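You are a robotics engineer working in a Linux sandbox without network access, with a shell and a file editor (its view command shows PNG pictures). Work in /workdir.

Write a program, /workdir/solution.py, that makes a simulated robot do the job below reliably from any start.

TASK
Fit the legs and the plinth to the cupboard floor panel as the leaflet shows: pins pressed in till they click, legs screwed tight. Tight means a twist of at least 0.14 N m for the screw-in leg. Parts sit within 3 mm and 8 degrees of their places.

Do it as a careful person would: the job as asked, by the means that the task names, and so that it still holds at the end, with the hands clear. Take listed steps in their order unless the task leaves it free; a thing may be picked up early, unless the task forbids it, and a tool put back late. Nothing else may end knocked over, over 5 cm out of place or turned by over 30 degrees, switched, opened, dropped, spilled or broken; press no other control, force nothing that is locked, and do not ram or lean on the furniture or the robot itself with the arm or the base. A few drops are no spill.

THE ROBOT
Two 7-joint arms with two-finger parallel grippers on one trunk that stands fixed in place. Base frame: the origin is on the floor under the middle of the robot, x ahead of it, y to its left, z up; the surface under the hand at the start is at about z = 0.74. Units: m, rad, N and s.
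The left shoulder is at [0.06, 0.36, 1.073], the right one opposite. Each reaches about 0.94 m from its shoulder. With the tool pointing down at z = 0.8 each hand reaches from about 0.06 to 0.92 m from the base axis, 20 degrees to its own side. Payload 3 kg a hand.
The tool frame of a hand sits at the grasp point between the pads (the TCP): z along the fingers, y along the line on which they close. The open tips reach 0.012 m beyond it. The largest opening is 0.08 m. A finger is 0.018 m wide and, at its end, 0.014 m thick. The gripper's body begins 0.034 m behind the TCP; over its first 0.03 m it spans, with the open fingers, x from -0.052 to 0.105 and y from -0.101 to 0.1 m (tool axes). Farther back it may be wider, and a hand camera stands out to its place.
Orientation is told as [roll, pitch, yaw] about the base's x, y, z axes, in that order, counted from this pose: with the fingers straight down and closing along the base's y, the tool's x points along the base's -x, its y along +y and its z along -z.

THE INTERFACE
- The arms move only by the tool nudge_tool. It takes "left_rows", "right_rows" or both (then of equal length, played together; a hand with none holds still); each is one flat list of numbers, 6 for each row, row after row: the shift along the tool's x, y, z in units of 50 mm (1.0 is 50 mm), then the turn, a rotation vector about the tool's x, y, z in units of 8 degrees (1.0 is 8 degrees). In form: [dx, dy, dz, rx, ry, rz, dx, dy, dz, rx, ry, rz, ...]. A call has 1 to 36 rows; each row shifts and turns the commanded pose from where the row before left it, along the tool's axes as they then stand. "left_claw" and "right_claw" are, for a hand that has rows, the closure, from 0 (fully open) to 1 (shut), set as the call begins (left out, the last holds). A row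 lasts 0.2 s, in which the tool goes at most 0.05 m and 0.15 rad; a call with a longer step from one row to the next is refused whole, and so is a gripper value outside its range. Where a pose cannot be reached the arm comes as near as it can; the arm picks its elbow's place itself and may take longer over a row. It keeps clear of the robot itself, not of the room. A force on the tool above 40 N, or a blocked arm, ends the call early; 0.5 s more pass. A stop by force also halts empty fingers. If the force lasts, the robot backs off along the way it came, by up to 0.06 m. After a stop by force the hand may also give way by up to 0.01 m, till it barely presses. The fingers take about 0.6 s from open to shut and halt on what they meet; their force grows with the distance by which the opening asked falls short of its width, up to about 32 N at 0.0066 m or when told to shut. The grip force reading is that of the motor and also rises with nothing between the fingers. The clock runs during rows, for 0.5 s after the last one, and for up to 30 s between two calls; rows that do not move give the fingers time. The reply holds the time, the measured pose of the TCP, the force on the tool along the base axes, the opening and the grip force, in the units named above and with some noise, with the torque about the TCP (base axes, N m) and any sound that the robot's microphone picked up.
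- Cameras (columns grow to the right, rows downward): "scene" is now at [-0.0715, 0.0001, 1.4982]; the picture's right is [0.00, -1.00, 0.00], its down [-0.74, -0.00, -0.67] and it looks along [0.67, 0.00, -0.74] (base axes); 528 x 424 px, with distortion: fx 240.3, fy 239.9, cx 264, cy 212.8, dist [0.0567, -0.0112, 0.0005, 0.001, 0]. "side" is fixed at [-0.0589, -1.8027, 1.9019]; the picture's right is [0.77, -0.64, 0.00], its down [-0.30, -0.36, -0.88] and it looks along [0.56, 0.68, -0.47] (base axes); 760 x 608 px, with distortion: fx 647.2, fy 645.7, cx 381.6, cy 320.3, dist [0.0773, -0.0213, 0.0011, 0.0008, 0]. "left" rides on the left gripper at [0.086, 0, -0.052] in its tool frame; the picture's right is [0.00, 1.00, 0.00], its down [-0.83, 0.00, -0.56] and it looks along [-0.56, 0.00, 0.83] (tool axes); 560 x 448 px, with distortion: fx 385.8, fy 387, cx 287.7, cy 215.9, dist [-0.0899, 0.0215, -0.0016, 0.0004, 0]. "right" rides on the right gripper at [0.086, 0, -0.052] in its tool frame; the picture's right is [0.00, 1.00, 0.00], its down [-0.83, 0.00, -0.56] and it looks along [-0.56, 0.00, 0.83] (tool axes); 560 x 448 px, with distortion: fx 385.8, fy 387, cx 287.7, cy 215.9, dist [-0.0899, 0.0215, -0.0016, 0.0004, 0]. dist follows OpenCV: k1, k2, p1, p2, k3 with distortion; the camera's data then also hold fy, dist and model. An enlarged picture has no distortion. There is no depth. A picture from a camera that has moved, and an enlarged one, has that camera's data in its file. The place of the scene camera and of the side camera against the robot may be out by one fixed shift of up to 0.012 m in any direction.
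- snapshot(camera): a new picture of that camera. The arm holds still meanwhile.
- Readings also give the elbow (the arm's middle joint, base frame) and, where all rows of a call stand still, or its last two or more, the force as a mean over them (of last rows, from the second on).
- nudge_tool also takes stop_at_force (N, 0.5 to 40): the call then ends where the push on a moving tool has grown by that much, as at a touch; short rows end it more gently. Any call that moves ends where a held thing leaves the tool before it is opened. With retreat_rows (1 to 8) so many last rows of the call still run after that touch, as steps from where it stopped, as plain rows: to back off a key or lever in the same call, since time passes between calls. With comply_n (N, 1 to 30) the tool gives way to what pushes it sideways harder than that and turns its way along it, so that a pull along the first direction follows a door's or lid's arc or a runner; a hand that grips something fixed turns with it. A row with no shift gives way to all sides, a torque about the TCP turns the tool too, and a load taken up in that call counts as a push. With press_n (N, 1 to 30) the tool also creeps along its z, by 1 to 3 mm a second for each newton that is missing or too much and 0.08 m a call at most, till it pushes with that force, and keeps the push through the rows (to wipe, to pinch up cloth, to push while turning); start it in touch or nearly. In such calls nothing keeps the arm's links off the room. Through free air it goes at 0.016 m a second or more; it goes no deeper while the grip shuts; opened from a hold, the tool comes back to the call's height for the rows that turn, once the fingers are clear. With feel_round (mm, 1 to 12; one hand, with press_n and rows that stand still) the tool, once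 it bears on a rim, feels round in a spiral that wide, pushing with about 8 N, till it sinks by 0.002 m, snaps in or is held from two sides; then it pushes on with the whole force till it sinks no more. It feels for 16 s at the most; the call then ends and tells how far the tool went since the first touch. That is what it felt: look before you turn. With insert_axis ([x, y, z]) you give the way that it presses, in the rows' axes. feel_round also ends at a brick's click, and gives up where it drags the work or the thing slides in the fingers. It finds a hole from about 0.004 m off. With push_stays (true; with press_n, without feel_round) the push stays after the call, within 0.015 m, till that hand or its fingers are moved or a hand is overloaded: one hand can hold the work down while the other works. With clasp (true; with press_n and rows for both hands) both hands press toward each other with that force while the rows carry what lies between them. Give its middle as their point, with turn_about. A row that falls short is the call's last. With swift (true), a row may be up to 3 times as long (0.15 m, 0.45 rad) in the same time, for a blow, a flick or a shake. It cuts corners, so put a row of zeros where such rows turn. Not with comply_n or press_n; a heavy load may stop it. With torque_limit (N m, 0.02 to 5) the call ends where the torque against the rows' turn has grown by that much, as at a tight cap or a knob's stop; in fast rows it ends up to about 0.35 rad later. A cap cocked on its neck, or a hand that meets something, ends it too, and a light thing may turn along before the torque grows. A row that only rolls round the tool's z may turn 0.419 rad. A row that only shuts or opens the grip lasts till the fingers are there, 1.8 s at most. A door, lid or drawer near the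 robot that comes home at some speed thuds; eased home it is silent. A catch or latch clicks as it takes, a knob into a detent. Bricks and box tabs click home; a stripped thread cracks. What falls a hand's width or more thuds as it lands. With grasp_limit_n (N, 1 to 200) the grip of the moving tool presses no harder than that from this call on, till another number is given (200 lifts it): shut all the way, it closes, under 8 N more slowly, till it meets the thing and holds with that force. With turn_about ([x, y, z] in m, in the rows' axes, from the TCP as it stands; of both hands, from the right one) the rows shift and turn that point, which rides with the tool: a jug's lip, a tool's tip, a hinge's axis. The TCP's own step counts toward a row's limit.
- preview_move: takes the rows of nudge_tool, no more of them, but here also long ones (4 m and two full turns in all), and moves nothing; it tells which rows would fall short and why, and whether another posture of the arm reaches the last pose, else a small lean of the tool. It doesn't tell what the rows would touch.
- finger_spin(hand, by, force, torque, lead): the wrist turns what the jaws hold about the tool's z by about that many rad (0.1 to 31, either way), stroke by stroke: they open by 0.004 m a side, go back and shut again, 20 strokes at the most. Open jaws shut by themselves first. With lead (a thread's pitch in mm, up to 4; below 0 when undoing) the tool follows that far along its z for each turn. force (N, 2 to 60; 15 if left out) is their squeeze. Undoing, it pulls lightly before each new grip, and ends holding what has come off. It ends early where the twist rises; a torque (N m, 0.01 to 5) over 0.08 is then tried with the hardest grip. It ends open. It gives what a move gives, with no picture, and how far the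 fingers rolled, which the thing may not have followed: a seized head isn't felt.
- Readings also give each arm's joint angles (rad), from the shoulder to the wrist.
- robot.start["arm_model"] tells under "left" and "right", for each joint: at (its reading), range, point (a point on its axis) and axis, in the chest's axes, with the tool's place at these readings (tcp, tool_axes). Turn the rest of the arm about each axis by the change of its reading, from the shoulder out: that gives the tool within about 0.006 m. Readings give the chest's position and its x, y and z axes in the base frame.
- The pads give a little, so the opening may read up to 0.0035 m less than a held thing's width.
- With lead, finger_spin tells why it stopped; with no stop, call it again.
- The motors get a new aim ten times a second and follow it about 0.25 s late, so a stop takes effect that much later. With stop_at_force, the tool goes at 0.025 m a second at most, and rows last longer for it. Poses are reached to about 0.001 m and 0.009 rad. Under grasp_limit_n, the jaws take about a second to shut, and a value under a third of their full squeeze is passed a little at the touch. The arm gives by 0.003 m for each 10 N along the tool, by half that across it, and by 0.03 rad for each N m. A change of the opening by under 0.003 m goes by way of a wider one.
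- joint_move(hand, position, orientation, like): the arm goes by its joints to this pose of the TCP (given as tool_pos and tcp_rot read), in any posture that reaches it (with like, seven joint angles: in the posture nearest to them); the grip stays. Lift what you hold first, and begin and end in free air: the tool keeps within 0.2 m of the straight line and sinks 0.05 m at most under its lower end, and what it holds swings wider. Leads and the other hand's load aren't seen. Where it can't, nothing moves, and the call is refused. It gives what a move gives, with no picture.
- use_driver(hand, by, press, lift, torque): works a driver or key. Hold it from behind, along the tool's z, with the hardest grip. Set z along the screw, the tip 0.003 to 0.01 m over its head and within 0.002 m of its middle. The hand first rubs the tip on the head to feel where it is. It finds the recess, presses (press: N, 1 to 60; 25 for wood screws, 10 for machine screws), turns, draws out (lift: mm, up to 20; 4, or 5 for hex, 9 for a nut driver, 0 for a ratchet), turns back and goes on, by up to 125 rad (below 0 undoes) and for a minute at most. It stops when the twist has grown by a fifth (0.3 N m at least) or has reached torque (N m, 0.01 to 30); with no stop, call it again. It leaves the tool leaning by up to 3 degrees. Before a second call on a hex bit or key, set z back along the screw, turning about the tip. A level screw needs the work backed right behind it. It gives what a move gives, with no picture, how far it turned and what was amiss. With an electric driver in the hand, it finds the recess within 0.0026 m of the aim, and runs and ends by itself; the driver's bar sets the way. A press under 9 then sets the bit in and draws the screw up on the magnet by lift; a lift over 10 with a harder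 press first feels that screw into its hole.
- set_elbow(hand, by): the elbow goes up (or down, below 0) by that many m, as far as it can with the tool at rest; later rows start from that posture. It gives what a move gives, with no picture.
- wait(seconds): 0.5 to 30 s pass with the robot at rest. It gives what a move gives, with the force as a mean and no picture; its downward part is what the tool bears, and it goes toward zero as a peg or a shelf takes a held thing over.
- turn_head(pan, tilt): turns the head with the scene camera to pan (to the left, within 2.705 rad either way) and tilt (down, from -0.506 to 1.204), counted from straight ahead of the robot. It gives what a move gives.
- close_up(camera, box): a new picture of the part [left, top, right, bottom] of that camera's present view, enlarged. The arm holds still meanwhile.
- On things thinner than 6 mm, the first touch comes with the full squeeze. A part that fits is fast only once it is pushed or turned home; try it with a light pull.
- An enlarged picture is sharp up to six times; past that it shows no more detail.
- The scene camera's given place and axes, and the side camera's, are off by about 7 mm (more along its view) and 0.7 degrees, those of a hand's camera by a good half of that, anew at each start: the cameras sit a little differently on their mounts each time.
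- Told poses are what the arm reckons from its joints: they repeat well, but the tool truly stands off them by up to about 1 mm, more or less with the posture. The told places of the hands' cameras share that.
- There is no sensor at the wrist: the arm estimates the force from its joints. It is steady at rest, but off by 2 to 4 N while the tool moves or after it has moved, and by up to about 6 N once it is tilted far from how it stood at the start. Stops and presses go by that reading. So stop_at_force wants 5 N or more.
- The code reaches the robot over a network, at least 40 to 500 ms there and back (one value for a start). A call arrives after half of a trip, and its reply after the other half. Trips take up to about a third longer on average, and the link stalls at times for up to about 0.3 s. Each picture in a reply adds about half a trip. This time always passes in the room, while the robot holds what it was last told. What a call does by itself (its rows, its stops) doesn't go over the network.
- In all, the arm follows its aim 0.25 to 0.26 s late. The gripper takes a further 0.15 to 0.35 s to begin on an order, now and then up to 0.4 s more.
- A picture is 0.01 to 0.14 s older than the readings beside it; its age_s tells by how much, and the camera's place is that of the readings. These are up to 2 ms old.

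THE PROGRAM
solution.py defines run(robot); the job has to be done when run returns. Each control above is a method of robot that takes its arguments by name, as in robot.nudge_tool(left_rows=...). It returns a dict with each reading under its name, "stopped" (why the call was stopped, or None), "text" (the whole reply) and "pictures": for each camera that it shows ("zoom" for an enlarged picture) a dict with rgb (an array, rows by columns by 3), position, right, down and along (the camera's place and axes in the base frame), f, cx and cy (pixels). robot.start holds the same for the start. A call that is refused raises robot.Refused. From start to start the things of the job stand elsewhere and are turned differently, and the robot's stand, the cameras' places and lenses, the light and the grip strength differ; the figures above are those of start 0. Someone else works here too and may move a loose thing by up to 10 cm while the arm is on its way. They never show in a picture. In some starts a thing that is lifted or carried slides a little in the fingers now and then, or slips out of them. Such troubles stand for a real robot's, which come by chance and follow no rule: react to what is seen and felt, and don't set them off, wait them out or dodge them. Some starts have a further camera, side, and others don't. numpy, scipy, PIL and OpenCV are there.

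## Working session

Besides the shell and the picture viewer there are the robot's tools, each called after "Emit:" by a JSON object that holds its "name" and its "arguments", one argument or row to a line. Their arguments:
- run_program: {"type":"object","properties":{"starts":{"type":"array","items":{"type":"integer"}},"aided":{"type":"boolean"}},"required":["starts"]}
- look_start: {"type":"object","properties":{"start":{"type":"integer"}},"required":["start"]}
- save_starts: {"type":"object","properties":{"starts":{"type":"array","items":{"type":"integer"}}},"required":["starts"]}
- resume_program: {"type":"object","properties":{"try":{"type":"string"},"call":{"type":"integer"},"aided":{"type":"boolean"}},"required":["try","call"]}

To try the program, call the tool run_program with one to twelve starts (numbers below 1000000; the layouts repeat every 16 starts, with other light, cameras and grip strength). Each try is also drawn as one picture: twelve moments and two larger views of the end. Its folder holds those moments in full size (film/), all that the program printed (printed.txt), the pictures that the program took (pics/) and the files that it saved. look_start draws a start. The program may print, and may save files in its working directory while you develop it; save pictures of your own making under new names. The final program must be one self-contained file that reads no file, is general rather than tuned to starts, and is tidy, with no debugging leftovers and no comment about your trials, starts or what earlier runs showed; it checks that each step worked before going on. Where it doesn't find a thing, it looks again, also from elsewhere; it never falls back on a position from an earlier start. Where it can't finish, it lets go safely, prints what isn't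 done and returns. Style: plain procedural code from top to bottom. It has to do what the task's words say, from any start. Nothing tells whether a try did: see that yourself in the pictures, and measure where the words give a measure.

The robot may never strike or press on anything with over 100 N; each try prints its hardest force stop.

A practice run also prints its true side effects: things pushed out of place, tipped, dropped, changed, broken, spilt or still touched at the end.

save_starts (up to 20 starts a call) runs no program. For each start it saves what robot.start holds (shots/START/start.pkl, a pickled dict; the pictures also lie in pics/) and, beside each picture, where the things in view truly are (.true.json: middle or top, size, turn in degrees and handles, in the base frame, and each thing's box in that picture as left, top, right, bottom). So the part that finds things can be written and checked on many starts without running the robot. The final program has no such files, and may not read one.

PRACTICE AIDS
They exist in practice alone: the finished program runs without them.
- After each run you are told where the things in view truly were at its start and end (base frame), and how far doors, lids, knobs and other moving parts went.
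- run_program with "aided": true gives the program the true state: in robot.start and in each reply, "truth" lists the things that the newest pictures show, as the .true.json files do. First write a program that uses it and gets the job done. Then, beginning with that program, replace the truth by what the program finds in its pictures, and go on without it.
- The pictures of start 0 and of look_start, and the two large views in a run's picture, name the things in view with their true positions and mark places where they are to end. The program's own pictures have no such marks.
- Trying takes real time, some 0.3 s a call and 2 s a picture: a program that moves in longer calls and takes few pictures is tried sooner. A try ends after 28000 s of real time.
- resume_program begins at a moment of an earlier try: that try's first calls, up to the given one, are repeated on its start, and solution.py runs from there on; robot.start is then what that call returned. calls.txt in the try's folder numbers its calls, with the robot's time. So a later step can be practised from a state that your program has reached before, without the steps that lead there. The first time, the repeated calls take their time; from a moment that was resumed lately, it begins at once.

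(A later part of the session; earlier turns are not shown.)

```bash
cd /workdir && cat src/k_plan.py
```

```text
# ---------------------------------------------------------------- grasps, and the choice of the next move

SLACK = 7 * MM
STANDOFF = 45 * MM
MIRROR = np.array([1, -1, 1])
FLIP = np.array([[1], [1], [-1], [1]])


def back(by):
    return pose([0, 0, -by])


def holds(kind, tool, width):
    """Whether both pads, and nothing else of the hand, meet the part, and the hand can get there."""
    skin = carry(inverse(tool), kind.skin)
    skin = skin[np.linalg.norm(skin, axis=1) < 0.12]
    pinched = skin[(abs(skin[:, 0]) < 8 * MM) & (abs(skin[:, 2] - 1.5 * MM) < 8.5 * MM), 1]
    if len(pinched) < 4 or min(pinched.max(), -pinched.min()) < width / 2 - 1.2 * MM:
        return False
    skin = skin[::3]
    return shape_gap(hand_shape(width), skin).min() > -0.8 * MM and \
        shape_gap(hand_shape(width + SLACK), np.vstack([skin + UP * k * 8 * MM for k in range(4)])).min() > 1.5 * MM


def grip(point, width, tilts, insets, cost, fitting, roll=0):
    """A way to hold a part: at a point, across a width (mm), with the tool tilted and rolled (degrees).

    insets: how far the tool may stay short of the point (mm, the first is the best). fitting: up to which tilt the
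    part can be fitted from this grip; None if it serves to pass the part to the other hand.
    """
    return [Record(at=pose(np.array(point) * MM), width=width * MM, cost=cost + 0.5 * rank, tilt=tilt,
                   tool=turn(1, tilt * DEG) @ DOWNWARD @ turn(2, roll * DEG) @ back(inset * MM),
                   fits=fitting is not None and abs(tilt) <= fitting,
                   passes=fitting is None and (roll > 0 or not 0 < tilt < 120))
            for tilt in tilts for rank, inset in enumerate(insets)]


def make_grasps(kind, grips):
    """A table of grasps, in rows of 36 azimuths, as poses of the tool in the part's frame.

    The plinth may also be tipped as the fingers close.
    """
    rows = []
    for g in sum(grips, []):
        tools = [g.at @ turn(2, azimuth) @ g.tool for azimuth in AZIMUTHS]
        valid = np.resize([holds(kind, T, g.width) for T in (tools[:1] if kind.round else tools)], 36)
        askew = min(abs(g.tilt) % 90, -abs(g.tilt) % 90) / (45 if kind is PLINTH else 20)
        unseen = 0.3 * (np.cos(AZIMUTHS - np.pi * (kind is SOCKET)) < 0.3) * (kind in (SOCKET, CLIP))
        for tip in (0, -8, 8, -15, 15) if kind is PLINTH else (0,):
            edge = pose([-16 * MM * (tip < 0), 0, 0])
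            costs = np.where(valid, g.cost + askew + unseen + abs(tip) / 5, np.inf)
            rows += [(T, edge @ turn(1, tip * DEG) @ inverse(edge) @ T, g.width, g.width + SLACK + abs(tip) * 3.6 * MM,
                      cost, g.fits, g.passes) for T, cost in zip(tools, costs) if valid.any()]
    names = ("tool", "approach", "width", "opening", "cost", "fits", "passes")
    return Record(**{name: np.array(column) for name, column in zip(names, zip(*rows))})


def grasp_tables():
    near, across = (0, 15, -15, 23, -23, 30, -30, 38, -38, 45, -45), (-105, -90, -75, 75, 90, 105)
    steep, below = near + (60, -60, 75, -75, 90, -90), range(120, 241, 15)
    around = steep + tuple(range(105, 256, 15))
    return {kind.name: make_grasps(kind, grips) for kind, grips in (
        (SOCKET, [grip((0, 0, 26), 38, steep, (2, 7), 0, 30), grip((0, 0, 2), 55.6, below, (4,), 1, None),
                  grip((0, 0, -3), 55.6, across, (2,), 1, None)]),
        (PIN, [grip((0, 0, 8), 13.9, around, (5.5, 8, 10, 11.5), 0, 30),
               grip((0, 0, -11), 7.6, around, (6.5, 8.5), 0.3, None),
               grip((0, 0, -2.25), 27.5, (90, -90), (7, 8.5, 10), 2, -1, roll=90)]
         + [grip((0, 0, z), 13.9, across, (7, 9), 0.5, -1) for z in (3, -1, -4)]),
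        (CLIP, [grip((0, 0, 6.6), 47.4, near, (7.5, 10, 12.5), 0, 30),
                grip((-36, 0, 6.6), 17.8, near, (7.5, 10, 12.5), 1, 30),
                grip((-11.4, 0, 6.6), 69.2, near, (7.5, 10, 12.5), 1.5, -1),
                grip((0, 0, 6.6), 13.2, (90, -90), (26,), 1, None, roll=90)]),
        (LEG, [grip((0, 0, 61.3), 54.6, steep, (0.7, 5), 0, 0), grip((0, 0, 22), 31.8, across, (2,), 0.5, None),
               grip((0, 0, -11), 25, below, (4, 8), 1, None)]),
        (PLINTH, [grip((-8, 0, 89), 16, range(-40, 41, 10), (0,), 0, 40)]))}


def make_room(world, without):
    """Height maps for planning, with a bit for each cell's owner: first all that is fixed, then each loose part."""
    others = [t for t in world.things if t is not without]
    loose, bare = [t for t in others if not t.fitted], Record(ground=np.full_like(world.ground, TABLE))
    fixed = heights_with(world, [t for t in others if t.fitted] + world.ghosts)
    margins = [(10 if t.kind is PLINTH else 2) * CELL for t in loose]
    layers = np.array([widened(fixed, CELL)] + [widened(heights_with(bare, [t]), m) for t, m in zip(loose, margins)])
    heights = layers.max(axis=0)
    return Record(loose=loose, fixed=fixed, heights=heights, roomy=widened(heights, 3 * CELL),
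                  owner=(1 << layers.argmax(axis=0)).astype(np.int32))


def crowding(room, points):
    """For each cloud of points: a cost for its closeness to things, and the bits of the loose parts in its way."""
    index, level = cells(points), points[..., 2] - 1.2 * MM
    met = np.bitwise_or.reduce(room.owner.take(index) * (room.heights.take(index) > level), axis=1)
    cost = (room.roomy.take(index) > level).any(axis=1) + 5 * (met & 1)
    return np.where((room.fixed.take(index) > level).any(axis=1), np.inf, cost), met >> 1


def hand_points(tools, openings):
    """The hand's surface at many poses, and a little way back from them."""
    tools = tools.astype(np.float32)
    parts = [(FINGER_CLOUD, 0.5), (FINGER_CLOUD * MIRROR, -0.5), (BODY_CLOUD, 0)]
    points = np.hstack([cloud.astype(np.float32) @ tools[:, :3, :3].transpose(0, 2, 1)
                        + (tools[:, :3, 3] + side * openings[:, None].astype(np.float32) * tools[:, :3, 1])[:, None]
                        for cloud, side in parts])
    return np.hstack([points, points[:, ::3] - np.float32(STANDOFF) * tools[:, None, :3, 2]])


def pose_costs(world, room, tools, openings, wanted):
    """For each arm and each of the wanted tool poses: what it costs to stand there, and the loose parts in the way."""
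    costs, blockers = np.full((2, len(tools)), np.inf), np.zeros((2, len(tools)), np.int32)
    lean = np.arccos(np.clip(-tools[:, 2, 2], -1, 1))
    chosen = np.flatnonzero(wanted & (lean < 62 * DEG))
    if len(chosen):
        cost, blockers[:, chosen] = crowding(room, hand_points(tools[chosen], openings[chosen]))
        chosen, cost = chosen[cost < np.inf], cost[cost < np.inf]
    for k, arm in enumerate(world.arms if len(chosen) else []):
        across = (2 * k - 1) * carry(arm.bench, tools[chosen, :3, 3])[:, 1]
        ease, forearm = postures(arm, tools[chosen])
        closeness, met = crowding(room, forearm - np.float32(8 * MM * UP))
        blockers[k, chosen] |= met
        costs[k, chosen] = np.where((ease > 0) & (across < 0.27), cost + closeness + 0.7 * lean[chosen]
                                    + 4 * np.maximum(0.25 - ease, 0) + 3 * np.maximum(across + 0.1, 0), np.inf)
    return costs, blockers


def named(room, bits):
    return [t for k, t in enumerate(room.loose) if bits >> k & 1]


def clearing_cost(room, bits):
    return sum((7 if t.kind is PLINTH else 5) * (bits >> k & 1) for k, t in enumerate(room.loose))


def misgivings(world, tools):
    """A cost for tool poses that are like one at which a grasp or a fit has failed."""
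    return sum(3.0 * (np.linalg.norm(tools[:, :3, 3] - T[:3, 3], axis=1) < 20 * MM)
               * (np.minimum(tools[:, :3, 2] @ T[:3, 2], abs(tools[:, :3, 1] @ T[:3, 1])) > np.cos(22 * DEG))
               for T in world.failed)


def goal_costs(world, room, kind, goal):
    """For each arm and grasp: the cost of fitting the part, the parts in the way, and the turn of a round part."""
    grasps = world.grasps[kind.name]
    usable = grasps.fits & (grasps.cost < np.inf)
    costs, blockers = pose_costs(world, room, goal @ grasps.tool, grasps.width + SLACK, usable)
    blockers = blockers | crowding(room, carry(goal, kind.skin[::3])[None])[1]
    if kind.thread:
        blockers[:] = np.bitwise_or.reduce(blockers[costs < np.inf])
    eyes = (goal @ grasps.tool @ world.arms[0].lens)[:, None, :3, 3]
    sight = goal[:3, 3] + np.linspace(0.15, 0.5, 8)[:, None] * (eyes - goal[:3, 3])
    unseen = (room.fixed.take(cells(sight)) > sight[..., 2]).any(axis=1) * (kind is PIN)
    costs = costs + clearing_cost(room, blockers) + 2.5 * unseen + misgivings(world, goal @ grasps.tool)
    used = asked = np.tile(np.arange(len(grasps.cost)), (2, 1))
    if kind.round:
        used = (costs.reshape(2, -1, 36).argmin(axis=2) + asked[:, ::36]).repeat(36, axis=1)
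    return Record(goal=goal, cost=np.take_along_axis(costs, used, axis=1), turn=(used - asked) * 10 * DEG,
                  blockers=np.take_along_axis(blockers, used, axis=1))


def headroom(stands):
    """The heights that parked parts must stay under: within the work area, and clear of the arms at these stands."""
    depths = np.where(footprint(WORK_AREA), np.float32(-1), np.float32(1))
    for arm, tool in stands:
        forearm = postures(arm, tool[None])[1][0]
        points = np.vstack([hand_points(tool[None], np.array([0.06]))[0], forearm - 10 * MM * UP])
        np.maximum.at(depths.reshape(-1), cells(points), -points[:, 2])
    return -widened(depths, 19 * MM)


def free_spots(world, room, kind, attitude):
    """Poses on a grid from which the part, taken about its middle in that attitude, would rest on something level."""
    level = np.where(HOLLOW | footprint(CLUTTER), np.float32(-1), world.ground)
    skin = carry(attitude, kind.skin - kind.middle * [1, 1, 0])
    foot = skin[(skin[:, 2] < skin[:, 2].min() + 1 * MM) & (np.linalg.norm(skin[:, :2], axis=1) < 70 * MM)]
    spots = np.stack(np.meshgrid(np.arange(-160, 250, 20), np.arange(-340, 330, 20), 0), -1).reshape(-1, 3) * MM
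    spots[:, 2] = level.take(cells(spots)) - skin[:, 2].min()
    poses = np.tile([turn(2, yaw) for yaw in AZIMUTHS[::3]], (len(spots), 1, 1))
    poses[:, :3, 3] = spots.repeat(12, axis=0)
    poses = poses[(poses[:, 2, 3] > -0.1) & (sunk(widened(-level, 8 * MM), poses * FLIP, thinned(foot, 30)) < 1.5 * MM)]
    return poses[sunk(widened(room.heights, 8 * MM), poses, thinned(skin, 150)) < 0.5 * MM]


def intrusion(clouds, place):
    """From 0 to 1: how far each cloud reaches into the room that a hand needs at a place; more, for a tall part."""
    berth = np.where(clouds[..., 2].max(axis=1) > 48 * MM, 115 * MM, 50 * MM)
    return np.maximum(1 - np.linalg.norm(clouds[..., :2] - place[:2], axis=2).min(axis=1) / berth, 0)


def parkings(world, room, thing, attitude, blocked):
    """Poses in which the part would rest in that attitude, out of the way of the blocked routes; the best first."""
    kind, poses = thing.kind, free_spots(world, room, thing.kind, attitude)
    centred = attitude @ pose(-kind.middle * [1, 1, 0])
    edges = carry(centred, thinned(kind.edges, 150))
    poses = poses[sunk(-headroom([route.stands[0] for route in blocked]), poses * FLIP, edges) < 0]
    places = poses[:, :3, 3]
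    clouds = carry(centred, thinned(kind.skin, 150)[::4]) @ poses[:, :3, :3].transpose(0, 2, 1) + places[:, None]
    needed = [np.array(at) * MM for at in SOCKET_HOLES + PIN_HOLES] + [centre_of(route.thing) for route in blocked]
    cost = 2 * np.linalg.norm(places - centre_of(thing), axis=1) + 30 * sum(intrusion(clouds, p) for p in needed)
    cost += 15 * (sunk(-headroom([route.stands[1] for route in blocked]), poses * FLIP, edges) > 0)
    cost += 2 * (kind is not PLINTH) * (solid_gap(SOCKET_RACK, places * [1, 1, 0] - 10 * MM * UP) < 0)
    cost += 20 * np.maximum(carry(world.arms[0].bench, places)[:, 0] - 0.73, 0)
    for other in map(centre_of, room.loose):
        cost += 4 * intrusion(clouds, other) + 2 * (np.linalg.norm(places[:, :2] - other[:2], axis=1) < 80 * MM)
    for tried in thing.spots if blocked else []:
        cost += 30 * (np.linalg.norm(places[:, :2] - tried[:2], axis=1) < 30 * MM)
    order = np.argsort(cost)
    best = np.r_[order[:240], order[240:1800:7]]
    return Record(poses=pose(0.8 * MM * UP) @ poses[best] @ centred, cost=cost[best])


def spot_costs(world, room, spots, tool, width):
    """For each arm and spot, what it costs to hold the part there with that grasp."""
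    count = len(spots.poses)
    costs, blockers = pose_costs(world, room, spots.poses @ tool, np.full(count, width + SLACK), np.ones(count, bool))
    return np.where(blockers, np.inf, costs)


def best_parking(world, room, spots, k, tool, width):
    """The cost and the pose of the best of the spots for that arm with that grasp."""
    costs = spots.cost + spot_costs(world, room, spots, tool, width)[k]
    return (costs.min(), spots.poses[costs.argmin()]) if (costs < np.inf).any() else (np.inf, None)


def hands_apart(first, first_width, second, second_width):
    """Whether one hand can take over from the other: the second comes in, shuts, and the first backs off."""
    between = [inverse(first @ back(a * MM)) @ second @ back(b * MM)
               for a, b in ((0, 0), (0, 12), (0, 35), (12, 0), (35, 0))]
    cloud = np.vstack([hand_cloud(second_width + 2 * SLACK), finger_cloud(second_width)])
    return all(shape_gap(hand_shape(first_width + slack), carry(T, cloud)).min() > 2.4 * MM
               for T in between for slack in (0, 2 * SLACK))


def meeting_pose(world, room, left, right):
    """Where in the air the part is handed over, given the left and the right hand's grasps; or None."""
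    across, down = unit(right[:3, 2] - left[:3, 2]), right[:3, 2] + left[:3, 2] + 0.01 * left[:3, 0]
    ahead = unit(np.cross(down, across))
    ways = [(height + 0.08 * (abs(roll) + abs(swing)), pose([-0.03, 0, height]) @ turn(0, swing) @ turn(1, roll)
             @ pose(axes=[ahead, across, np.cross(ahead, across)])) for height in (0.08, 0.13, 0.2)
            for roll in AZIMUTHS[::3] - np.pi for swing in (0, 0.4, -0.4)]
    poses = np.array([T for _, T in sorted(ways, key=lambda w: w[0])])
    good = np.ones(len(poses), bool)
    for arm, grasp in zip(world.arms, (left, right)):
        for tools in (poses @ grasp, poses @ grasp @ back(0.1)):
            good &= (ease_of(arm, tools, room.roomy) > 0.15) & (sunk(room.roomy, tools, hand_cloud(0.08)) < -15 * MM)
    return poses[good.argmax()] if good.any() else None


def cheapest(costs, count, per_row):
    """Arms and grasps with the lowest costs, no more than so many from one row of the table."""
    chosen = []
    for k, n in zip(*np.unravel_index(np.argsort(costs, axis=None), costs.shape)):
        if costs[k, n] == np.inf or len(chosen) == count:
            break
        if sum(k == j and n // 36 == m // 36 for j, m in chosen) < per_row:
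            chosen.append((k, n))
    return chosen


def settled(thing):
    """The part's pose for planning: a round part's frame is turned so that its y axis is level."""
    T = upright(thing.pose) if thing.pose[2, 2] > np.cos(2.5 * DEG) else thing.pose
    return T @ turn(2, np.arctan2(T[2, 1], T[2, 0]) if T[2, 2] < 0.9999 else -heading(T)) if thing.kind.round else T


def offer(plan, cost, k, n, target, goal=None, bits=0, meeting=None, second=None):
    """Note a route: arm k takes the part with grasp n and brings it to the target, or passes it to a second grasp."""
    if cost < np.inf:
        j, m = (k, n) if second is None else (1 - k, second)
        arms, grasps = plan.world.arms, plan.grasps
        stands = (arms[k], plan.start @ grasps.approach[n]), (arms[j], target @ grasps.tool[m])
        plan.found.append(Record(cost=cost, thing=plan.thing, start=plan.start, arm=arms[k], grasp=n, target=target,
                                 goal=goal, meeting=meeting, second=second, stands=stands, sliding=False,
                                 blockers=named(plan.room, plan.in_way[k, n] | bits)))
        plan.limit = min(plan.limit, cost)


def cut_off(world, grasps, spots):
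    """For each spot: whether the legs, once they stand, keep the hands from taking the part there."""
    legs = [Record(kind=kind, pose=goal, fitted=True) for kind, goals in GOALS if kind is LEG for goal in goals]
    room = make_room(Record(ground=world.ground, things=legs, ghosts=[]), None)
    return np.all([spot_costs(world, room, spots, grasps.approach[m], grasps.opening[m] - SLACK) == np.inf
                   for m in np.flatnonzero(grasps.cost < 2)], axis=(0, 1))


def offer_standing(plan, spots):
    """Routes onto a spot where the part stands, and can be taken again in a way that suits a goal."""
    world, room, grasps, picks = plan.world, plan.room, plan.grasps, plan.picks
    if plan.ends:
        fitting = grasps.cost + np.min([end.cost for end in plan.ends], axis=0)
        onward = [spot_costs(world, room, spots, grasps.tool[m], grasps.width[m])[k] + fitting[k, m]
                  for k in (0, 1) for m in np.argsort(fitting[k], kind="stable")[:36:12]]
        spots.cost += np.clip(np.min(onward, axis=0) - fitting.min(), 0, 9) if fitting.min() < np.inf else np.inf
    elif plan.thing.kind is PLINTH:
        spots.cost += 40 * cut_off(world, grasps, spots)
    steep = -grasps.tool[:, 2, 2] > np.cos(62 * DEG)
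    for k, n in cheapest(np.where(steep, picks + grasps.tool[:, 2, 2], np.inf), 6, 1):
        if picks[k, n] + 3 + plan.again < plan.limit:
            cost, spot = best_parking(world, room, spots, k, grasps.tool[n], grasps.width[n])
            offer(plan, picks[k, n] + 3 + plan.again + cost, k, n, spot)


def offer_passing(plan, spots):
    """Routes by way of the other hand, to a goal or else onto one of the spots."""
    world, room, grasps, picks = plan.world, plan.room, plan.grasps, plan.picks
    for k, n in cheapest(np.where(grasps.passes, picks, np.inf), 6, 2):
        if picks[k, n] + 4 + plan.rest_of_way >= plan.limit:
            continue
        fitting = np.min([end.cost[1 - k] for end in plan.ends] or [np.where(grasps.fits, 0, np.inf)], axis=0)
        m = next((m for _, m in cheapest((grasps.cost + fitting)[None], 110, 36)[::2]
                  if hands_apart(grasps.tool[n], grasps.width[n], grasps.tool[m], grasps.width[m])), None)
        meeting = None if m is None else meeting_pose(world, room, *grasps.tool[[m, n] if k else [n, m]])
        if meeting is None:
            continue
        passed = picks[k, n] + 4 + grasps.cost[m]
        if plan.ends:
            end = min(plan.ends, key=lambda e: e.cost[1 - k, m])
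            offer(plan, passed + end.cost[1 - k, m], k, n, end.goal @ turn(2, end.turn[1 - k, m]),
                  end.goal, end.blockers[1 - k, m], meeting, m)
        else:
            cost, spot = best_parking(world, room, spots, 1 - k, grasps.tool[m], grasps.width[m])
            offer(plan, passed + cost, k, n, spot, None, 0, meeting, m)


def offer_lying(plan, spots):
    """Routes onto a spot where the part lies as before, with room for a grasp from which it can be passed."""
    world, room, grasps, picks = plan.world, plan.room, plan.grasps, plan.picks
    m = np.where(grasps.passes, grasps.cost + 5 * (plan.start @ grasps.tool)[:, 2, 2], np.inf).argmin()
    onward = spot_costs(world, room, spots, grasps.tool[m] @ back(2 * MM), grasps.width[m])
    spots.cost += np.minimum(onward.min(axis=0), 9)
    for k, n in cheapest(picks, 4, 1):
        cost, spot = best_parking(world, room, spots, k, grasps.tool[n], grasps.width[n])
        offer(plan, picks[k, n] + 9 + plan.again + 5 * len(plan.thing.spots) + cost, k, n, spot)


def routes(world, thing, goals, blocked, limit):
    """Ways, cheaper than the limit, that take the part to one of the goals or onto a spot from which it is easier."""
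    kind, grasps, room, start = thing.kind, world.grasps[thing.kind.name], make_room(world, thing), settled(thing)
    picks, in_way = pose_costs(world, room, start @ grasps.approach, grasps.opening, grasps.cost < np.inf)
    picks = picks + grasps.cost + clearing_cost(room, in_way) + misgivings(world, start @ grasps.approach)
    ends = [goal_costs(world, room, kind, goal) for goal in goals]
    rest_of_way = min([end.cost.min() for end in ends], default=0)
    plan = Record(world=world, thing=thing, grasps=grasps, room=room, start=start, picks=picks, in_way=in_way,
                  ends=ends, rest_of_way=rest_of_way, again=4 * len(thing.spots) + rest_of_way, limit=limit, found=[])
    for end in ends:
        for k, n in cheapest(picks + end.cost, 1, 1):
            target = end.goal @ turn(2, end.turn[k, n])
            offer(plan, picks[k, n] + end.cost[k, n], k, n, target, end.goal, end.blockers[k, n])
    if picks.min() + 3 + rest_of_way < plan.limit:
        standing = parkings(world, room, thing, np.eye(4), blocked)
        offer_standing(plan, standing)
        if start[2, 2] < 0.7 and kind is not PLINTH:
            offer_passing(plan, standing)
            if picks.min() + 9 + plan.again < plan.limit:
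                offer_lying(plan, parkings(world, room, thing, pose(axes=start[:3, :3]), blocked))
    return plan.found


def slides(world, room, thing):
    """Shifts by which the part can slide: each with a cost, lower if it can be taken then, and the parts in the way."""
    grasps, start, found = world.grasps[thing.kind.name], settled(thing), []
    skin, solid = thinned(thing.kind.skin, 300), -widened(-room.fixed, 2 * CELL)
    for by in [length * turn(2, way)[:3, 0] for way in AZIMUTHS[::3] for length in (0.04, 0.08)]:
        path = np.array([shifted(start, share * by) for share in (0.25, 0.5, 0.75, 1)])
        depths = sunk(solid, path, skin)
        end = shifted(path[-1], depths[-1] * UP)
        if depths.max() < 3 * MM and solid_gap(WORK_AREA, carry(end, skin) * [1, 1, 0]).max() < 0:
            picks, in_way = pose_costs(world, room, end @ grasps.approach, grasps.opening, grasps.cost < np.inf)
            taking = min((picks + grasps.cost + clearing_cost(room, in_way)).min(), 25)
            met = crowding(room, np.vstack([carry(T, skin) for T in path[1:]])[None])[1][0]
            found.append((taking - 200 * depths[-1] + 20 * np.linalg.norm(np.r_[by, end[:2, 3]]), by, met))
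    return sorted(found, key=lambda slide: slide[0])


def fingertips_behind(thing, way):
    """Poses of the shut hand, leaning and turned in all ways, with its tips low behind the part."""
    skin, tools = carry(thing.pose, thing.kind.skin), []
    for axes in orientations(45, 22.5, 12) @ DOWNWARD[:3, :3]:
        tips = finger_cloud(0) @ axes.T
        level = skin[:, 2].min() + 0.25 * np.ptp(skin[:, 2]) - tips[:, 2].min()
        tips = tips[tips[:, 2] + level < skin[:, 2].max()]
        place = (centre_of(thing) - tips.mean(axis=0)) * [1, 1, 0] + level * UP
        place += way * ((skin @ way).min() - ((tips + place) @ way).max() - 6 * MM)
        tools += [pose(place + side * MM * np.cross(UP, way), axes) for side in (0, 6, -6)]
    return np.array(tools)


def sliding_routes(world, thing):
    """For a part that no hand can take: strokes of the fingertips that slide it to where there is more room."""
    room, found = make_room(world, thing), []
    alone = make_room(Record(ground=world.ground, things=[thing], ghosts=[]), None)
    for cost, by, met in slides(world, room, thing) if thing.kind is not PLINTH else []:
        if cost > min([route.cost for route in found], default=np.inf):
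            break
        tools = fingertips_behind(thing, unit(by))
        shut, blockers = np.zeros(len(tools)), met
        costs = np.where(crowding(alone, hand_points(tools, shut))[1], np.inf, cost + np.zeros((2, 1)))
        for share in (0, 0.4, 0.8, 1.15):
            more, bits = pose_costs(world, room, pose(share * by) @ tools, shut, costs.min(axis=0) < np.inf)
            costs, blockers = costs + more / 2, blockers | bits
        costs += clearing_cost(room, blockers) + np.resize([0, 1, 1], len(tools))
        for k, n in cheapest(costs, 1, 1):
            stands = [(world.arms[k], shifted(tools[n], share * by)) for share in (0, 1.15)]
            found.append(Record(cost=costs[k, n], thing=thing, target=shifted(thing.pose, by), stands=stands,
                                sliding=True, blockers=named(room, blockers[k, n])))
    return found


def next_route(world, things, goals, blocked=()):
    """The cheapest move for one of these parts, or else the move that takes something out of its way."""
    found = []
    for thing in sorted(things, key=lambda t: -t.pose[2, 2]):
        found += routes(world, thing, goals, blocked, min([route.cost for route in found], default=np.inf))
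    found = found or [route for thing in things for route in sliding_routes(world, thing)]
    best = min(found, key=lambda route: route.cost, default=None)
    if best and best.blockers:
        blocked = list(blocked) + [best]
        return next_route(world, [t for t in best.blockers if all(t is not r.thing for r in blocked)], [], blocked)
    return best


KINDS = (SOCKET, PIN, CLIP, LEG, PLINTH)
GOALS = [(SOCKET, [pose([x * MM, y * MM, 0.7 * MM]) @ turn(2, np.pi * (x > 0)) for x, y in SOCKET_HOLES]),
         (PIN, [pose([x * MM, y * MM, 4.7 * MM]) for x, y in PIN_HOLES]),
         (CLIP, [pose([x * MM, y * MM, 5.5 * MM]) for x, y in SOCKET_HOLES if x < 0]),
         (LEG, [pose([x * MM, y * MM, 34.2 * MM]) for x, y in SOCKET_HOLES]),
         (PLINTH, [pose([-111.3 * MM, 0, 0])])]
```

```bash
cd /workdir && cat src/l_hand.py
```

```text
# ---------------------------------------------------------------- taking, passing and putting down

def other_arm(world, arm):
    return world.arms[arm is world.arms[0]]


def close_view(arm, kind, T):
    return picture(arm, carry(T, kind.middle), 2 * kind.radius + 30 * MM)


def both_views(world, arm, kind, T):
    """A close view of the part, and what the other hand's camera shows if it has come to help."""
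    helper = other_arm(world, arm)
    return [close_view(arm, kind, T)] + ([] if helper.resting else [picture(helper)])


def measure_grip(world, arm, pivot=1, doubt=0.07):
    """See how the part sits in the fingers; it may have slid along the pads or turned between them.

    pivot: the turn (degrees) that is likely. doubt: how clearly a single view, poor in depth, has to show a slide.
    """
    thing = arm.held
    views, tool = both_views(world, arm, thing.kind, thing.pose), tool_of(arm)
    best, grade = refit(world, thing, thing.pose, views, tool @ back(-8 * MM), (0.7, 0.7, 0.7, 0.3, pivot, 1),
                        (4, 2.5, 1.5, 1, 0.7)[pivot < 5:])
    slides = [(0, 0, 0), (0, 6, 0), (5, 0, 0), (-5, 0, 0), (0, 0, 15), (0, 0, -15)][:1 if grade > 0.7 else 6]
    fits = [refit(world, thing, tool @ pose([x * MM, 0, z * MM]) @ turn(1, tilt * DEG) @ arm.grip, views, tool,
                  (5, 0.7, 5, 0.5, 10, 5), (8, 6, 4, 2.5, 1.5, 1, 0.7)) for x, z, tilt in slides]
    fits = [fit for fit in fits if pose_gap(fit[0] @ inverse(arm.grip), tool)[0] < 14 * MM]
    best, grade = best_fit([(best, grade)] + fits, doubt * (len(views) == 1))
    if grade > 0.45:
        thing.pose, arm.grip = best, inverse(tool) @ best
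    return grade > 0.45


def check_grip(world, arm):
    if not measure_grip(world, arm):
        raise Setback("the %s isn't seen properly in the %s hand" % (arm.held.kind.name, arm.hand))


def close_in(world, arm, thing, T, n):
    """From the standoff, go in with grasp number n and shut the fingers on the part."""
    grasps = world.grasps[thing.kind.name]
    target = T @ grasps.approach[n]
    settle(arm, target @ back(STANDOFF))
    for short, step in ((8 * MM, 0.01), (0, 0.005)):
        move(arm, [target @ back(short)], step, stop_at_force=9)
        if pose_gap(tool_of(arm), target @ back(short))[0] > 2.5 * MM:
            break
    else:
        stay(arm, opening=0)
        if -3.5 * MM < arm.opening - grasps.width[n] < 2 * MM:
            offset = pose_step(inverse(tool_of(arm)) @ target) * [1, 0, 1, 0, 1, 1]
            arm.held, arm.width, arm.grip = thing, arm.opening, step_pose(offset) @ inverse(grasps.tool[n])
            return
        stay(arm, opening=grasps.opening[n])
    world.failed.append(target)
    move(arm, [target @ back(STANDOFF)], 0.015)
    raise Setback("the %s hand got no hold of a %s" % (arm.hand, thing.kind.name))


def pick_up(world, route):
    arm, thing, n, T = route.arm, route.thing, route.grasp, route.start
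    kind, grasps = thing.kind, world.grasps[thing.kind.name]
    standoff = grasps.approach[n] @ back(STANDOFF)
    travel(world, arm, shifted(T @ standoff, 0.07 * UP), grasps.opening[n])
    views = [picture(arm)]
    review(world, views)
    if world.trails:
        raise Setback("something has been moved")
    T = confirm(world, thing, T, views)
    glide(arm, [T @ standoff], 0.02, stop_at_force=12)
    thing.origin = T = confirm(world, thing, T, views + [close_view(arm, kind, T)])
    try:
        close_in(world, arm, thing, T, n)
    except Setback:
        forget(world, thing)
        raise
    here = aim_of(arm)
    out = UP if T[2, 2] > 0.995 or kind is PLINTH else -here[:3, 2]
    reply = move(arm, [shifted(here, 32 * MM * out)], 0.008, stop_at_force=16)
    if reply["stopped"]:
        world.failed.append(here)
        move(arm, [here], 0.008, stop_at_force=10)
        let_go(arm)
        forget(world, thing)
        raise Setback("a %s doesn't come free" % kind.name)
    glide(arm, [shifted(here, 32 * MM * out + 30 * MM * UP)], 0.02)
    check_grip(world, arm)


def slide_free(world, route):
    """Slide a part out of a tight place; where it comes to rest has to be seen afresh."""
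    thing, ((arm, start), (_, end)) = route.thing, route.stands
    travel(world, arm, shifted(start @ back(STANDOFF), 0.07 * UP), 0)
    settle(arm, start @ back(STANDOFF))
    if not move(arm, [start], 0.008, stop_at_force=7)["stopped"]:
        move(arm, [end], 0.004, stop_at_force=9)
        move(arm, [shifted(aim_of(arm), 3 * MM * unit(start[:3, 3] - end[:3, 3]))])
        thing.pose = route.target
    forget(world, thing)
    raise Setback("a %s lay where no hand could take it" % thing.kind.name)


def draw_back(arm):
    clear = aim_of(arm) @ back(STANDOFF)
    if move(arm, [clear, clear], 0.012)["stopped"]:
        glide(arm, [clear], 0.012)
    correct_aim(arm)


def let_go(arm, slack=SLACK):
    """Open the fingers a little and draw them back."""
    arm.held = None
    stay(arm, 2, min(arm.width + slack + 1 * MM, 0.08))
    draw_back(arm)


def hand_over(world, route):
    """Pass the part to the other hand, which takes it in a better way."""
    giver, taker, thing = route.arm, other_arm(world, route.arm), route.thing
    grasps, m = world.grasps[thing.kind.name], route.second
    travel(world, giver, route.meeting @ inverse(giver.grip))
    check_grip(world, giver)
    T, views = thing.pose, []
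    travel(world, taker, T @ grasps.tool[m] @ back(0.1), grasps.width[m] + 2 * SLACK)
    for distance in (0.08, STANDOFF):
        glide(taker, [T @ grasps.tool[m] @ back(distance)], 0.02)
        views.append(close_view(taker, thing.kind, T))
        T, grade = refit(world, thing, T, views, T, (2, 2, 2, 1.5, 1.5, 1.5))
    stay(giver)
    if grade < 0.45:
        raise Setback("the %s hand doesn't see the %s that it is to take" % (taker.hand, thing.kind.name))
    close_in(world, taker, thing, T, m)
    let_go(giver, 2 * SLACK)
    glide(giver, [aim_of(giver) @ back(0.055)], 0.03)
    rest(world, giver)
    check_grip(world, taker)
    return taker


def unload(arm, idle, way=UP):
    """Ease off till the hand barely presses; idle is the force that is read in free air."""
    for _ in range(3):
        if arm.force[2] - idle[2] > 4:
            move(arm, [shifted(aim_of(arm), (arm.force[2] - idle[2] - 2) / 1.9 * MM * way)])
    correct_aim(arm)


def set_down(world, arm, spot):
    thing = arm.held
    travel(world, arm, shifted(spot, 16 * MM * UP) @ inverse(arm.grip))
    deeper = 3.3 * MM if measure_grip(world, arm) else 10 * MM
    settle(arm, shifted(spot, 8 * MM * UP) @ inverse(arm.grip))
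    idle = arm.force
    move(arm, [shifted(spot, -deeper * UP) @ inverse(arm.grip)], 0.003, stop_at_force=5)
    unload(arm, idle)
    thing.spots.append(carry(spot, thing.kind.middle))
    let_go(arm)
    confirm(world, thing, spot, [close_view(arm, thing.kind, spot)])


def lay_aside(world, arm):
    """Put the held part down on a free spot: standing if the grip allows it, else as it lay."""
    room = make_room(world, arm.held)
    for attitude in (np.eye(4), pose(axes=arm.held.origin[:3, :3])):
        spots = parkings(world, room, arm.held, attitude, ())
        spot = best_parking(world, room, spots, HANDS.index(arm.hand), inverse(arm.grip), arm.width)[1]
        if spot is not None:
            return set_down(world, arm, spot)
    set_down(world, arm, arm.held.origin)


def empty_hand(world, arm):
    """Lay the held part aside; if that fails, lower it gently where it is."""
    thing = arm.held
    try:
        lay_aside(world, arm)
    except (Setback, world.robot.Refused):
        if not arm.held or slipped(arm):
            raise
        move(arm, [shifted(aim_of(arm), (TABLE - aim_of(arm)[2, 3]) * UP)], 0.01, stop_at_force=6)
        let_go(arm)
        forget(world, thing)


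# ---------------------------------------------------------------- fitting the parts

TIGHT = 0.25


def seated(kind, T, goal):
    distance, angle = mismatch(kind, T, goal)
    return distance < 2.3 * MM and abs(T[2, 3] - goal[2, 3]) < 2 * MM and angle < 6 * DEG


def socket_under(world, place, views, pinned):
    """The socket at a place, with its pose brought up to date; till it is pinned it may have been turned."""
    socket = min((t for t in world.things if t.kind is SOCKET and t.fitted), key=lambda t: pose_gap(t.pose, place)[0])
    starts = [socket.goal] if pinned else [socket.pose @ turn(2, twist * DEG) for twist in (0, 9, -9, 18, -18, 27, -27)]
    fits = [refit(world, socket, T, views, T, (1, 1, 0.2, 0.3, 0.3, 0.1 if pinned else 2)) for T in starts]
    T, grade = best_fit(fits, 0.04)
    socket.pose = T if grade > 0.5 else starts[0]
    if not pinned and not seated(SOCKET, socket.pose, socket.goal):
        socket.fitted = False
        raise Setback("a socket has turned out of its place")
    return socket


def line_up(world, arm, target):
    """Hold the part over its place and look at both. Gives the target as its mouth lies, and as its seat lies."""
    kind, helper = arm.held.kind, other_arm(world, arm)
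    above = shifted(target, (kind.entry + min(0.8 * kind.radius, 40 * MM)) * UP)
    travel(world, arm, above @ inverse(arm.grip))
    if kind is PLINTH:
        side = 1 if helper.hand == "left" else -1
        try:
            look(world, [helper], carry(above, [0, 0.13 * side, 0.02]), 0.28, -135 * DEG * side, 43 * DEG)
        except Setback:
            rest(world, helper)
    check_grip(world, arm)
    if kind in (SOCKET, PLINTH):
        return target, target
    socket = socket_under(world, target, [picture(arm, target[:3, 3], 0.12)], kind is not PIN)
    off = (socket.pose[:3, 3] - socket.goal[:3, 3]) * [1, 1, 0]
    twist = heading(socket.pose) - heading(socket.goal)
    mouth = shifted(socket.goal, off) @ turn(2, twist) @ inverse(socket.goal) @ target
    return mouth, shifted(mouth, target[:3, 3] + off - mouth[:3, 3])


def rise(arm, target):
    """How high the held part is over its seat."""
    return arm.held.pose[2, 3] - target[2, 3]


def yielding(arm):
    """The way in which the arm gives under a push from below: up, and a little outward."""
    return UP + 0.3 * unit((arm.tool[:3, 3] - arm.points[0]) * [1, 1, 0])


def press(arm, force, **options):
    """Push down with that force; gives the reply's text."""
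    way = -UP if "feel_round" in options else -unit(yielding(arm))
    return stay(arm, 3, press_n=force, insert_axis=(way @ arm.tool[:3, :3]).tolist(), **options)["text"]


def insert(world, arm, target, aside):
    """Lower the part into its place, feeling for the hole if it bears on the rim. Gives "clicked", "in" or None.

    aside: how far to aim off along the camera's line of sight, in which the pictures are the least sure.
    """
    kind = arm.held.kind
    mouth, target = (shifted(T, aside * unit(tool_of(arm)[:3, 0] * [1, 1, 0])) for T in line_up(world, arm, target))
    settle(arm, shifted(mouth, (kind.entry + 5 * MM) * UP) @ inverse(arm.grip))
    idle, seat, entered = arm.force, shifted(target, kind.thread * UP), (kind.entry - 2 * MM) * UP
    stops = [shifted(mouth, entered), shifted(target, entered), shifted(seat, -3 * MM * UP)]
    heard = move(arm, [T @ inverse(arm.grip) for T in stops], 0.004, stop_at_force=7)["text"]
    ceiling = np.inf
    if 5.5 * MM < rise(arm, seat) < (kind.entry - kind.thread - 4 * MM):
        heard += press(arm, 10)
    while 5.5 * MM < rise(arm, seat) < ceiling and "snap" not in heard:
        ceiling = rise(arm, seat) - 3 * MM
        heard += press(arm, 14, feel_round=2.5)
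    if rise(arm, seat) < 5.5 * MM or "snap" in heard:
        heard += press(arm, kind.push)
    height = rise(arm, seat)
    unload(arm, idle, yielding(arm))
    if "snap" in heard:
        return "clicked"
    if (kind is PIN or height > 2 * MM) and measure_grip(world, arm, 10 if kind is PIN else 1, 0.07 * (kind is PIN)):
        height = rise(arm, seat)
    if height < (5.5 if kind.round else 2) * MM:
        return "in"
    move(arm, [shifted(aim_of(arm), (kind.entry + 8 * MM - rise(arm, target)) * UP)], 0.008, stop_at_force=20)


def press_home(arm, target):
    """Push on a pin with the shut fingertips; tells whether it clicked."""
    axes = aim_of(arm)[:3, :3]
    over = pose(carry(target, (PIN.hi[2] + 9 * MM) * UP), axes) @ back(12 * MM)
    glide(arm, [shifted(over, 25 * MM * UP), over], 0.012, opening=0)
    heard = move(arm, [shifted(over, -5 * MM * UP)], 0.003, stop_at_force=6)["text"] + press(arm, 30) + press(arm, 30)
    glide(arm, [over, over @ back(30 * MM)], 0.012)
    glide(arm, [aim_of(arm)] * 3, opening=0.03)
    return "snap" in heard


def slide_home(world, arm, target):
    """Slide the plinth into its very place; the clips that hold it have play, and turn on their sockets."""
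    for _ in range(3):
        views = both_views(world, arm, PLINTH, target)
        T, grade = refit(world, arm.held, target, views, target, (1.5, 4, 0.4, 0.2, 0.3, 1))
        off = (target[:3, 3] - T[:3, 3]) * [1, 1, 0]
        if grade < 0.5 or np.linalg.norm(off) < 0.6 * MM:
            return
        move(arm, [shifted(aim_of(arm), off)] * 2, 0.002, stop_at_force=10)


def screw_tight(world, arm, target):
    """Turn the leg till the twist has risen and the leg is seen to sit down on its socket."""
    leg, arm.held = arm.held, None
    for _ in range(4):
        grasp = pose(carry(leg.pose, [0, 0, 62 * MM]), swung(tool_of(arm), UP, -UP)[:3, :3])
        distance, angle = pose_gap(grasp, tool_of(arm))
        if angle > 1.5 * DEG or distance > 1.5 * MM:
            stay(arm, opening=0.07)
            settle(arm, grasp)
        reply = take_readings(arm, arm.robot.finger_spin(hand=arm.hand, by=31, force=20, torque=TIGHT, lead=4))
        arm.aim, views = arm.tool, [close_view(arm, LEG, leg.pose)]
        starts = [shifted(target, z * MM * UP) for z in (0, 4, 8, 12)]
        seen, grade = best_fit([refit(world, leg, T, views, target, (0.6, 0.6, 3, 0.3, 0.3, 5)) for T in starts], 0.06)
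        if grade < 0.35:
            return False
        leg.pose = shifted(target, (seen[2, 3] - target[2, 3]) * UP)
        if "torque asked for" in reply["text"] and seated(LEG, seen, target):
            return True
    return False


def check_seat(world, arm, thing, target):
    """See that a part sits in its place, from more sides if it doesn't show well."""
    views = both_views(world, arm, thing.kind, target)
    glide(arm, [shifted(aim_of(arm), 0.06 * UP)])
    views.append(picture(arm))
    for yaw in (-150, -30, 90, None):
        thing.pose, grade = refit(world, thing, target, views, target, (1.5, 1.5, 1, 0.5, 0.5, 3), (2.5, 1.5, 1, 0.7))
        backward = thing.kind is PLINTH and lug_darkness(thing.pose, views) < -0.4
        if grade > 0.55 and seated(thing.kind, thing.pose, thing.goal) and not backward:
            return
        if yaw is not None:
            views += look(world, [arm], centre_of(thing), 0.18 + thing.kind.radius, yaw * DEG, 30 * DEG)
    forget(world, thing)
    raise Setback("a %s doesn't sit right" % thing.kind.name)


def fit(world, arm, route):
    """Put the held part into its place and see that it sits there."""
    thing, target, outcome = route.thing, route.target, None
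    for aside in (-0.4 * MM * (thing.kind is PIN), -1.5 * MM, 1.5 * MM):
        outcome = outcome or insert(world, arm, target, aside)
    if not outcome:
        world.failed.append(target @ inverse(arm.grip))
        raise Setback("a %s doesn't go into its place" % thing.kind.name)
    if thing.kind is PLINTH:
        slide_home(world, arm, target)
    thing.goal = route.goal
    thing.fitted = screw_tight(world, arm, target) if thing.kind is LEG else outcome == "clicked"
    let_go(arm, 2 * SLACK if thing.kind is LEG else SLACK)
    if thing.kind is PIN and not thing.fitted:
        thing.fitted = press_home(arm, target)
    if thing.fitted:
        thing.pose = target
    elif thing.kind is LEG:
        confirm(world, thing, thing.pose, [close_view(arm, LEG, thing.pose)])
        print("Not done: a leg is in its socket but didn't come tight")
    else:
        check_seat(world, arm, thing, target)
    thing.fitted = True


# ---------------------------------------------------------------- the job

def open_goals(world, goals):
    return [goal for goal in goals if not any(t.fitted and t.goal is goal for t in world.things)]


def recover(world):
    """After a setback: empty the hands with care, and look for what has gone astray."""
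    for arm in sorted(world.arms, key=lambda a: a.held is not None):
        take_readings(arm, world.robot.wait(seconds=0.5))
        if slipped(arm):
            forget(world, arm.held, dropped=True)
            arm.held = None
        if arm.held:
            empty_hand(world, arm)
        elif not arm.resting:
            arm.aim = arm.tool
            draw_back(arm)
    search(world)


def advance(world, kind, goals):
    """One move toward the step of the leaflet that is due."""
    route = next_route(world, [t for t in world.things if t.kind is kind and not t.fitted], goals)
    if route is None:
        return False
    if route.sliding:
        slide_free(world, route)
    pick_up(world, route)
    arm = route.arm if route.meeting is None else hand_over(world, route)
    if route.goal is None:
        set_down(world, arm, route.target)
    else:
        fit(world, arm, route)
    return True


def set_up(world):
    """Find the panel, the true places of the cameras, and the parts."""
    find_bench(world)
    views = survey(world)
    for arm in world.arms:
        if calibrate(arm, [v for v in views if v.arm is arm]) < 0.45:
            raise Setback("the panel's edges aren't seen clearly")
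    world.ground = fixed_heights(table_edge(views))
    take_stock(world, views)
    world.ready = True


def assemble(world):
    """Work through the leaflet move by move, till all is done or nothing helps any more."""
    setbacks, surveys = 0, 0
    for _ in range(80):
        due = [(kind, open_goals(world, goals)) for kind, goals in GOALS if open_goals(world, goals)]
        if not due or setbacks > 5 or surveys > 2:
            return
        try:
            if setbacks:
                recover(world)
            if not world.ready:
                set_up(world)
            if not advance(world, *due[0]):
                surveys += 1
                views = survey(world, surveys * 40 * DEG)
                world.ghosts += [t for t in world.things if not t.fitted]
                world.things = [t for t in world.things if t.fitted]
                take_stock(world, views)
            setbacks = 0
        except (Setback, world.robot.Refused) as setback:
            print("Setback:", setback)
            setbacks += 1


def withdraw(world, arm):
    """Leave on the bench what the hand still holds, and put the hand away."""
    for step in [empty_hand] * bool(arm.held) + [rest]:
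        try:
            step(world, arm)
        except (Setback, world.robot.Refused) as setback:
            print("Setback:", setback)
            arm.held = None


def run(robot):
    world = Record(robot=robot, arms=[make_arm(robot, hand) for hand in HANDS], ready=False, things=[], trails=[],
                   ghosts=[], missed=[], failed=[], ground=fixed_heights(0.255), grasps=grasp_tables())
    assemble(world)
    for arm in world.arms:
        withdraw(world, arm)
    for kind, goals in GOALS:
        if open_goals(world, goals):
            print("Not done: %d x %s" % (len(open_goals(world, goals)), kind.name))
```

```bash
cd /workdir && ls runs/034_start76/pics | awk '$0>"612" && $0<"680"' | grep png | head -30; cat dev/mo.py; grep -l "plinth has slipped" runs/*/printed.txt; ls runs | wc -l; grep -h "slipped" runs/02[3-9]*/printed.txt runs/034*/printed.txt | awk '{print $3}' | sort | uniq -c; ls -d runs/02[3-9]* runs/034* | wc -l
```

```text
620_zoom.png
624_zoom.png
628_zoom.png
630_zoom.png
637_zoom.png
639_zoom.png
644_zoom.png
648_zoom.png
650_zoom.png
657_zoom.png
659_zoom.png
660_zoom.png
668_zoom.png
672_zoom.png
674_zoom.png
# mo.py run name... : montage of dbg pictures -> v/a.png
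import sys,cv2,numpy as np
d='/workdir/runs/%s/'%sys.argv[1]
ims=[]
for n in sys.argv[2:]:
    i=cv2.imread(d+'dbg/'+n+'.jpg') if not n.endswith('zoom') else cv2.imread(d+'pics/'+n+'.png')
    i=cv2.resize(i,(560,448)); cv2.putText(i,n,(5,20),0,0.7,(0,255,255),2); ims.append(i)
while len(ims)%3: ims.append(ims[0]*0)
cv2.imwrite('/workdir/v/a.png',np.vstack([np.hstack(ims[k:k+3]) for k in range(0,len(ims),3)]))
runs/026_start32/printed.txt
runs/029_start71/printed.txt
runs/033_start8/printed.txt
runs/034_start76/printed.txt
157
      2 clip
     10 leg
      5 pin
      3 plinth
      9 socket
72
```

```bash
cd /workdir && python dev/mo.py 034_start76 620_zoom 624_zoom 628_zoom 630_zoom 637_zoom 639_zoom 644_zoom 648_zoom 650_zoom; cat runs/026_start32/printed.txt runs/029_start71/printed.txt; grep -B3 -A3 "SETBACK a plinth has slipped" runs/026_start32/log.txt runs/029_start71/log.txt runs/033_start8/log.txt | cut -c1-220
```

```text
Setback: a plinth has slipped out of the left hand
Setback: the left hand was stopped on its way: stopped in row 1 (left hand): the held thing left the tool; the commanded pose is now the measured one
Setback: a plinth has slipped out of the right hand
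runs/026_start32/log.txt-    #235 527s l nudge_ rows=2 stop_at_force=9 (146.8,0.6,71.1 t0.3 y89.9) F [ 0.8 -1.3  0. ] o22.9  
runs/026_start32/log.txt-    #236 528s l nudge_ rows=1 claw=1.0 (146.8,0.6,71.3 t0.2 y90.0) F [ 0.9 -1.   0.5] o15.9  
runs/026_start32/log.txt-    #237 530s l nudge_ rows=4 stop_at_force=16 (146.7,0.5,102.8 t0.4 y89.9) F [ 2.5 -1.6 -0.5] o0.0  
runs/026_start32/log.txt:SETBACK a plinth has slipped out of the left hand
runs/026_start32/log.txt-    #238 531s r wait seconds=0.5 (-241.9,-448.9,294.4 t0.3 y180.0) F [ 1.6 -0.3  1.2] o20.8  
runs/026_start32/log.txt-    #239 532s r wait seconds=0.5 (-241.9,-448.9,294.4 t0.3 y180.0) F [1.7 0.  1.2] o20.8  
runs/026_start32/log.txt-FORGET plinth (155.0,-0.4,13.7 t0.2 y-0.1)
--
runs/029_start71/log.txt-    #514 1289s r nudge_ rows=2 stop_at_force=9 (190.7,-59.3,71.0 t0.4 y-89.8) F [0.2 1.  1.6] o23.3  
runs/029_start71/log.txt-    #515 1290s r nudge_ rows=1 claw=1.0 (190.4,-59.4,71.0 t0.3 y-89.8) F [-0.1  1.9  1.4] o15.8  
runs/029_start71/log.txt-    #516 1292s r nudge_ rows=4 stop_at_force=16 (190.5,-59.7,103.3 t0.4 y-89.8) F [ 1.1  1.2 -1.7] o0.0 stopped in row 4 (right hand): the held thing left the tool; the commanded pose is now the 
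runs/029_start71/log.txt:SETBACK a plinth has slipped out of the right hand
runs/029_start71/log.txt-    #517 1294s r wait seconds=0.5 (190.5,-59.7,103.1 t0.4 y-89.8) F [ 1.7  1.3 -1.4] o0.0  
runs/029_start71/log.txt-    #518 1295s r wait seconds=0.5 (190.5,-59.7,103.2 t0.4 y-89.8) F [ 2.4  1.2 -1.4] o0.0  
runs/029_start71/log.txt-FORGET plinth (198.9,-60.6,14.4 t0.4 y0.3)
--
runs/033_start8/log.txt-    #622 1622s r nudge_ rows=2 stop_at_force=9 (147.2,1.7,71.0 t0.2 y-89.9) F [-0.9  0.2  2. ] o23.3  
runs/033_start8/log.txt-    #623 1623s r nudge_ rows=1 claw=1.0 (147.3,1.6,71.2 t0.6 y-89.9) F [-0.7  0.7  1.8] o15.8  
runs/033_start8/log.txt-    #624 1625s r nudge_ rows=5 stop_at_force=16 (146.5,2.2,103.2 t0.6 y-89.9) F [-0.9  1.6  1. ] o0.0 stopped in row 5 (right hand): the held thing left the tool; the commanded pose is now the mea
runs/033_start8/log.txt:SETBACK a plinth has slipped out of the right hand
runs/033_start8/log.txt-    #625 1626s r wait seconds=0.5 (146.5,2.2,103.2 t0.6 y-89.9) F [-0.9  1.4  1.7] o0.0  
runs/033_start8/log.txt-    #626 1627s r wait seconds=0.5 (146.5,2.2,103.2 t0.6 y-89.9) F [-0.8  1.3  1.4] o0.0  
runs/033_start8/log.txt-FORGET plinth (154.8,2.1,13.6 t0.4 y0.1)
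```

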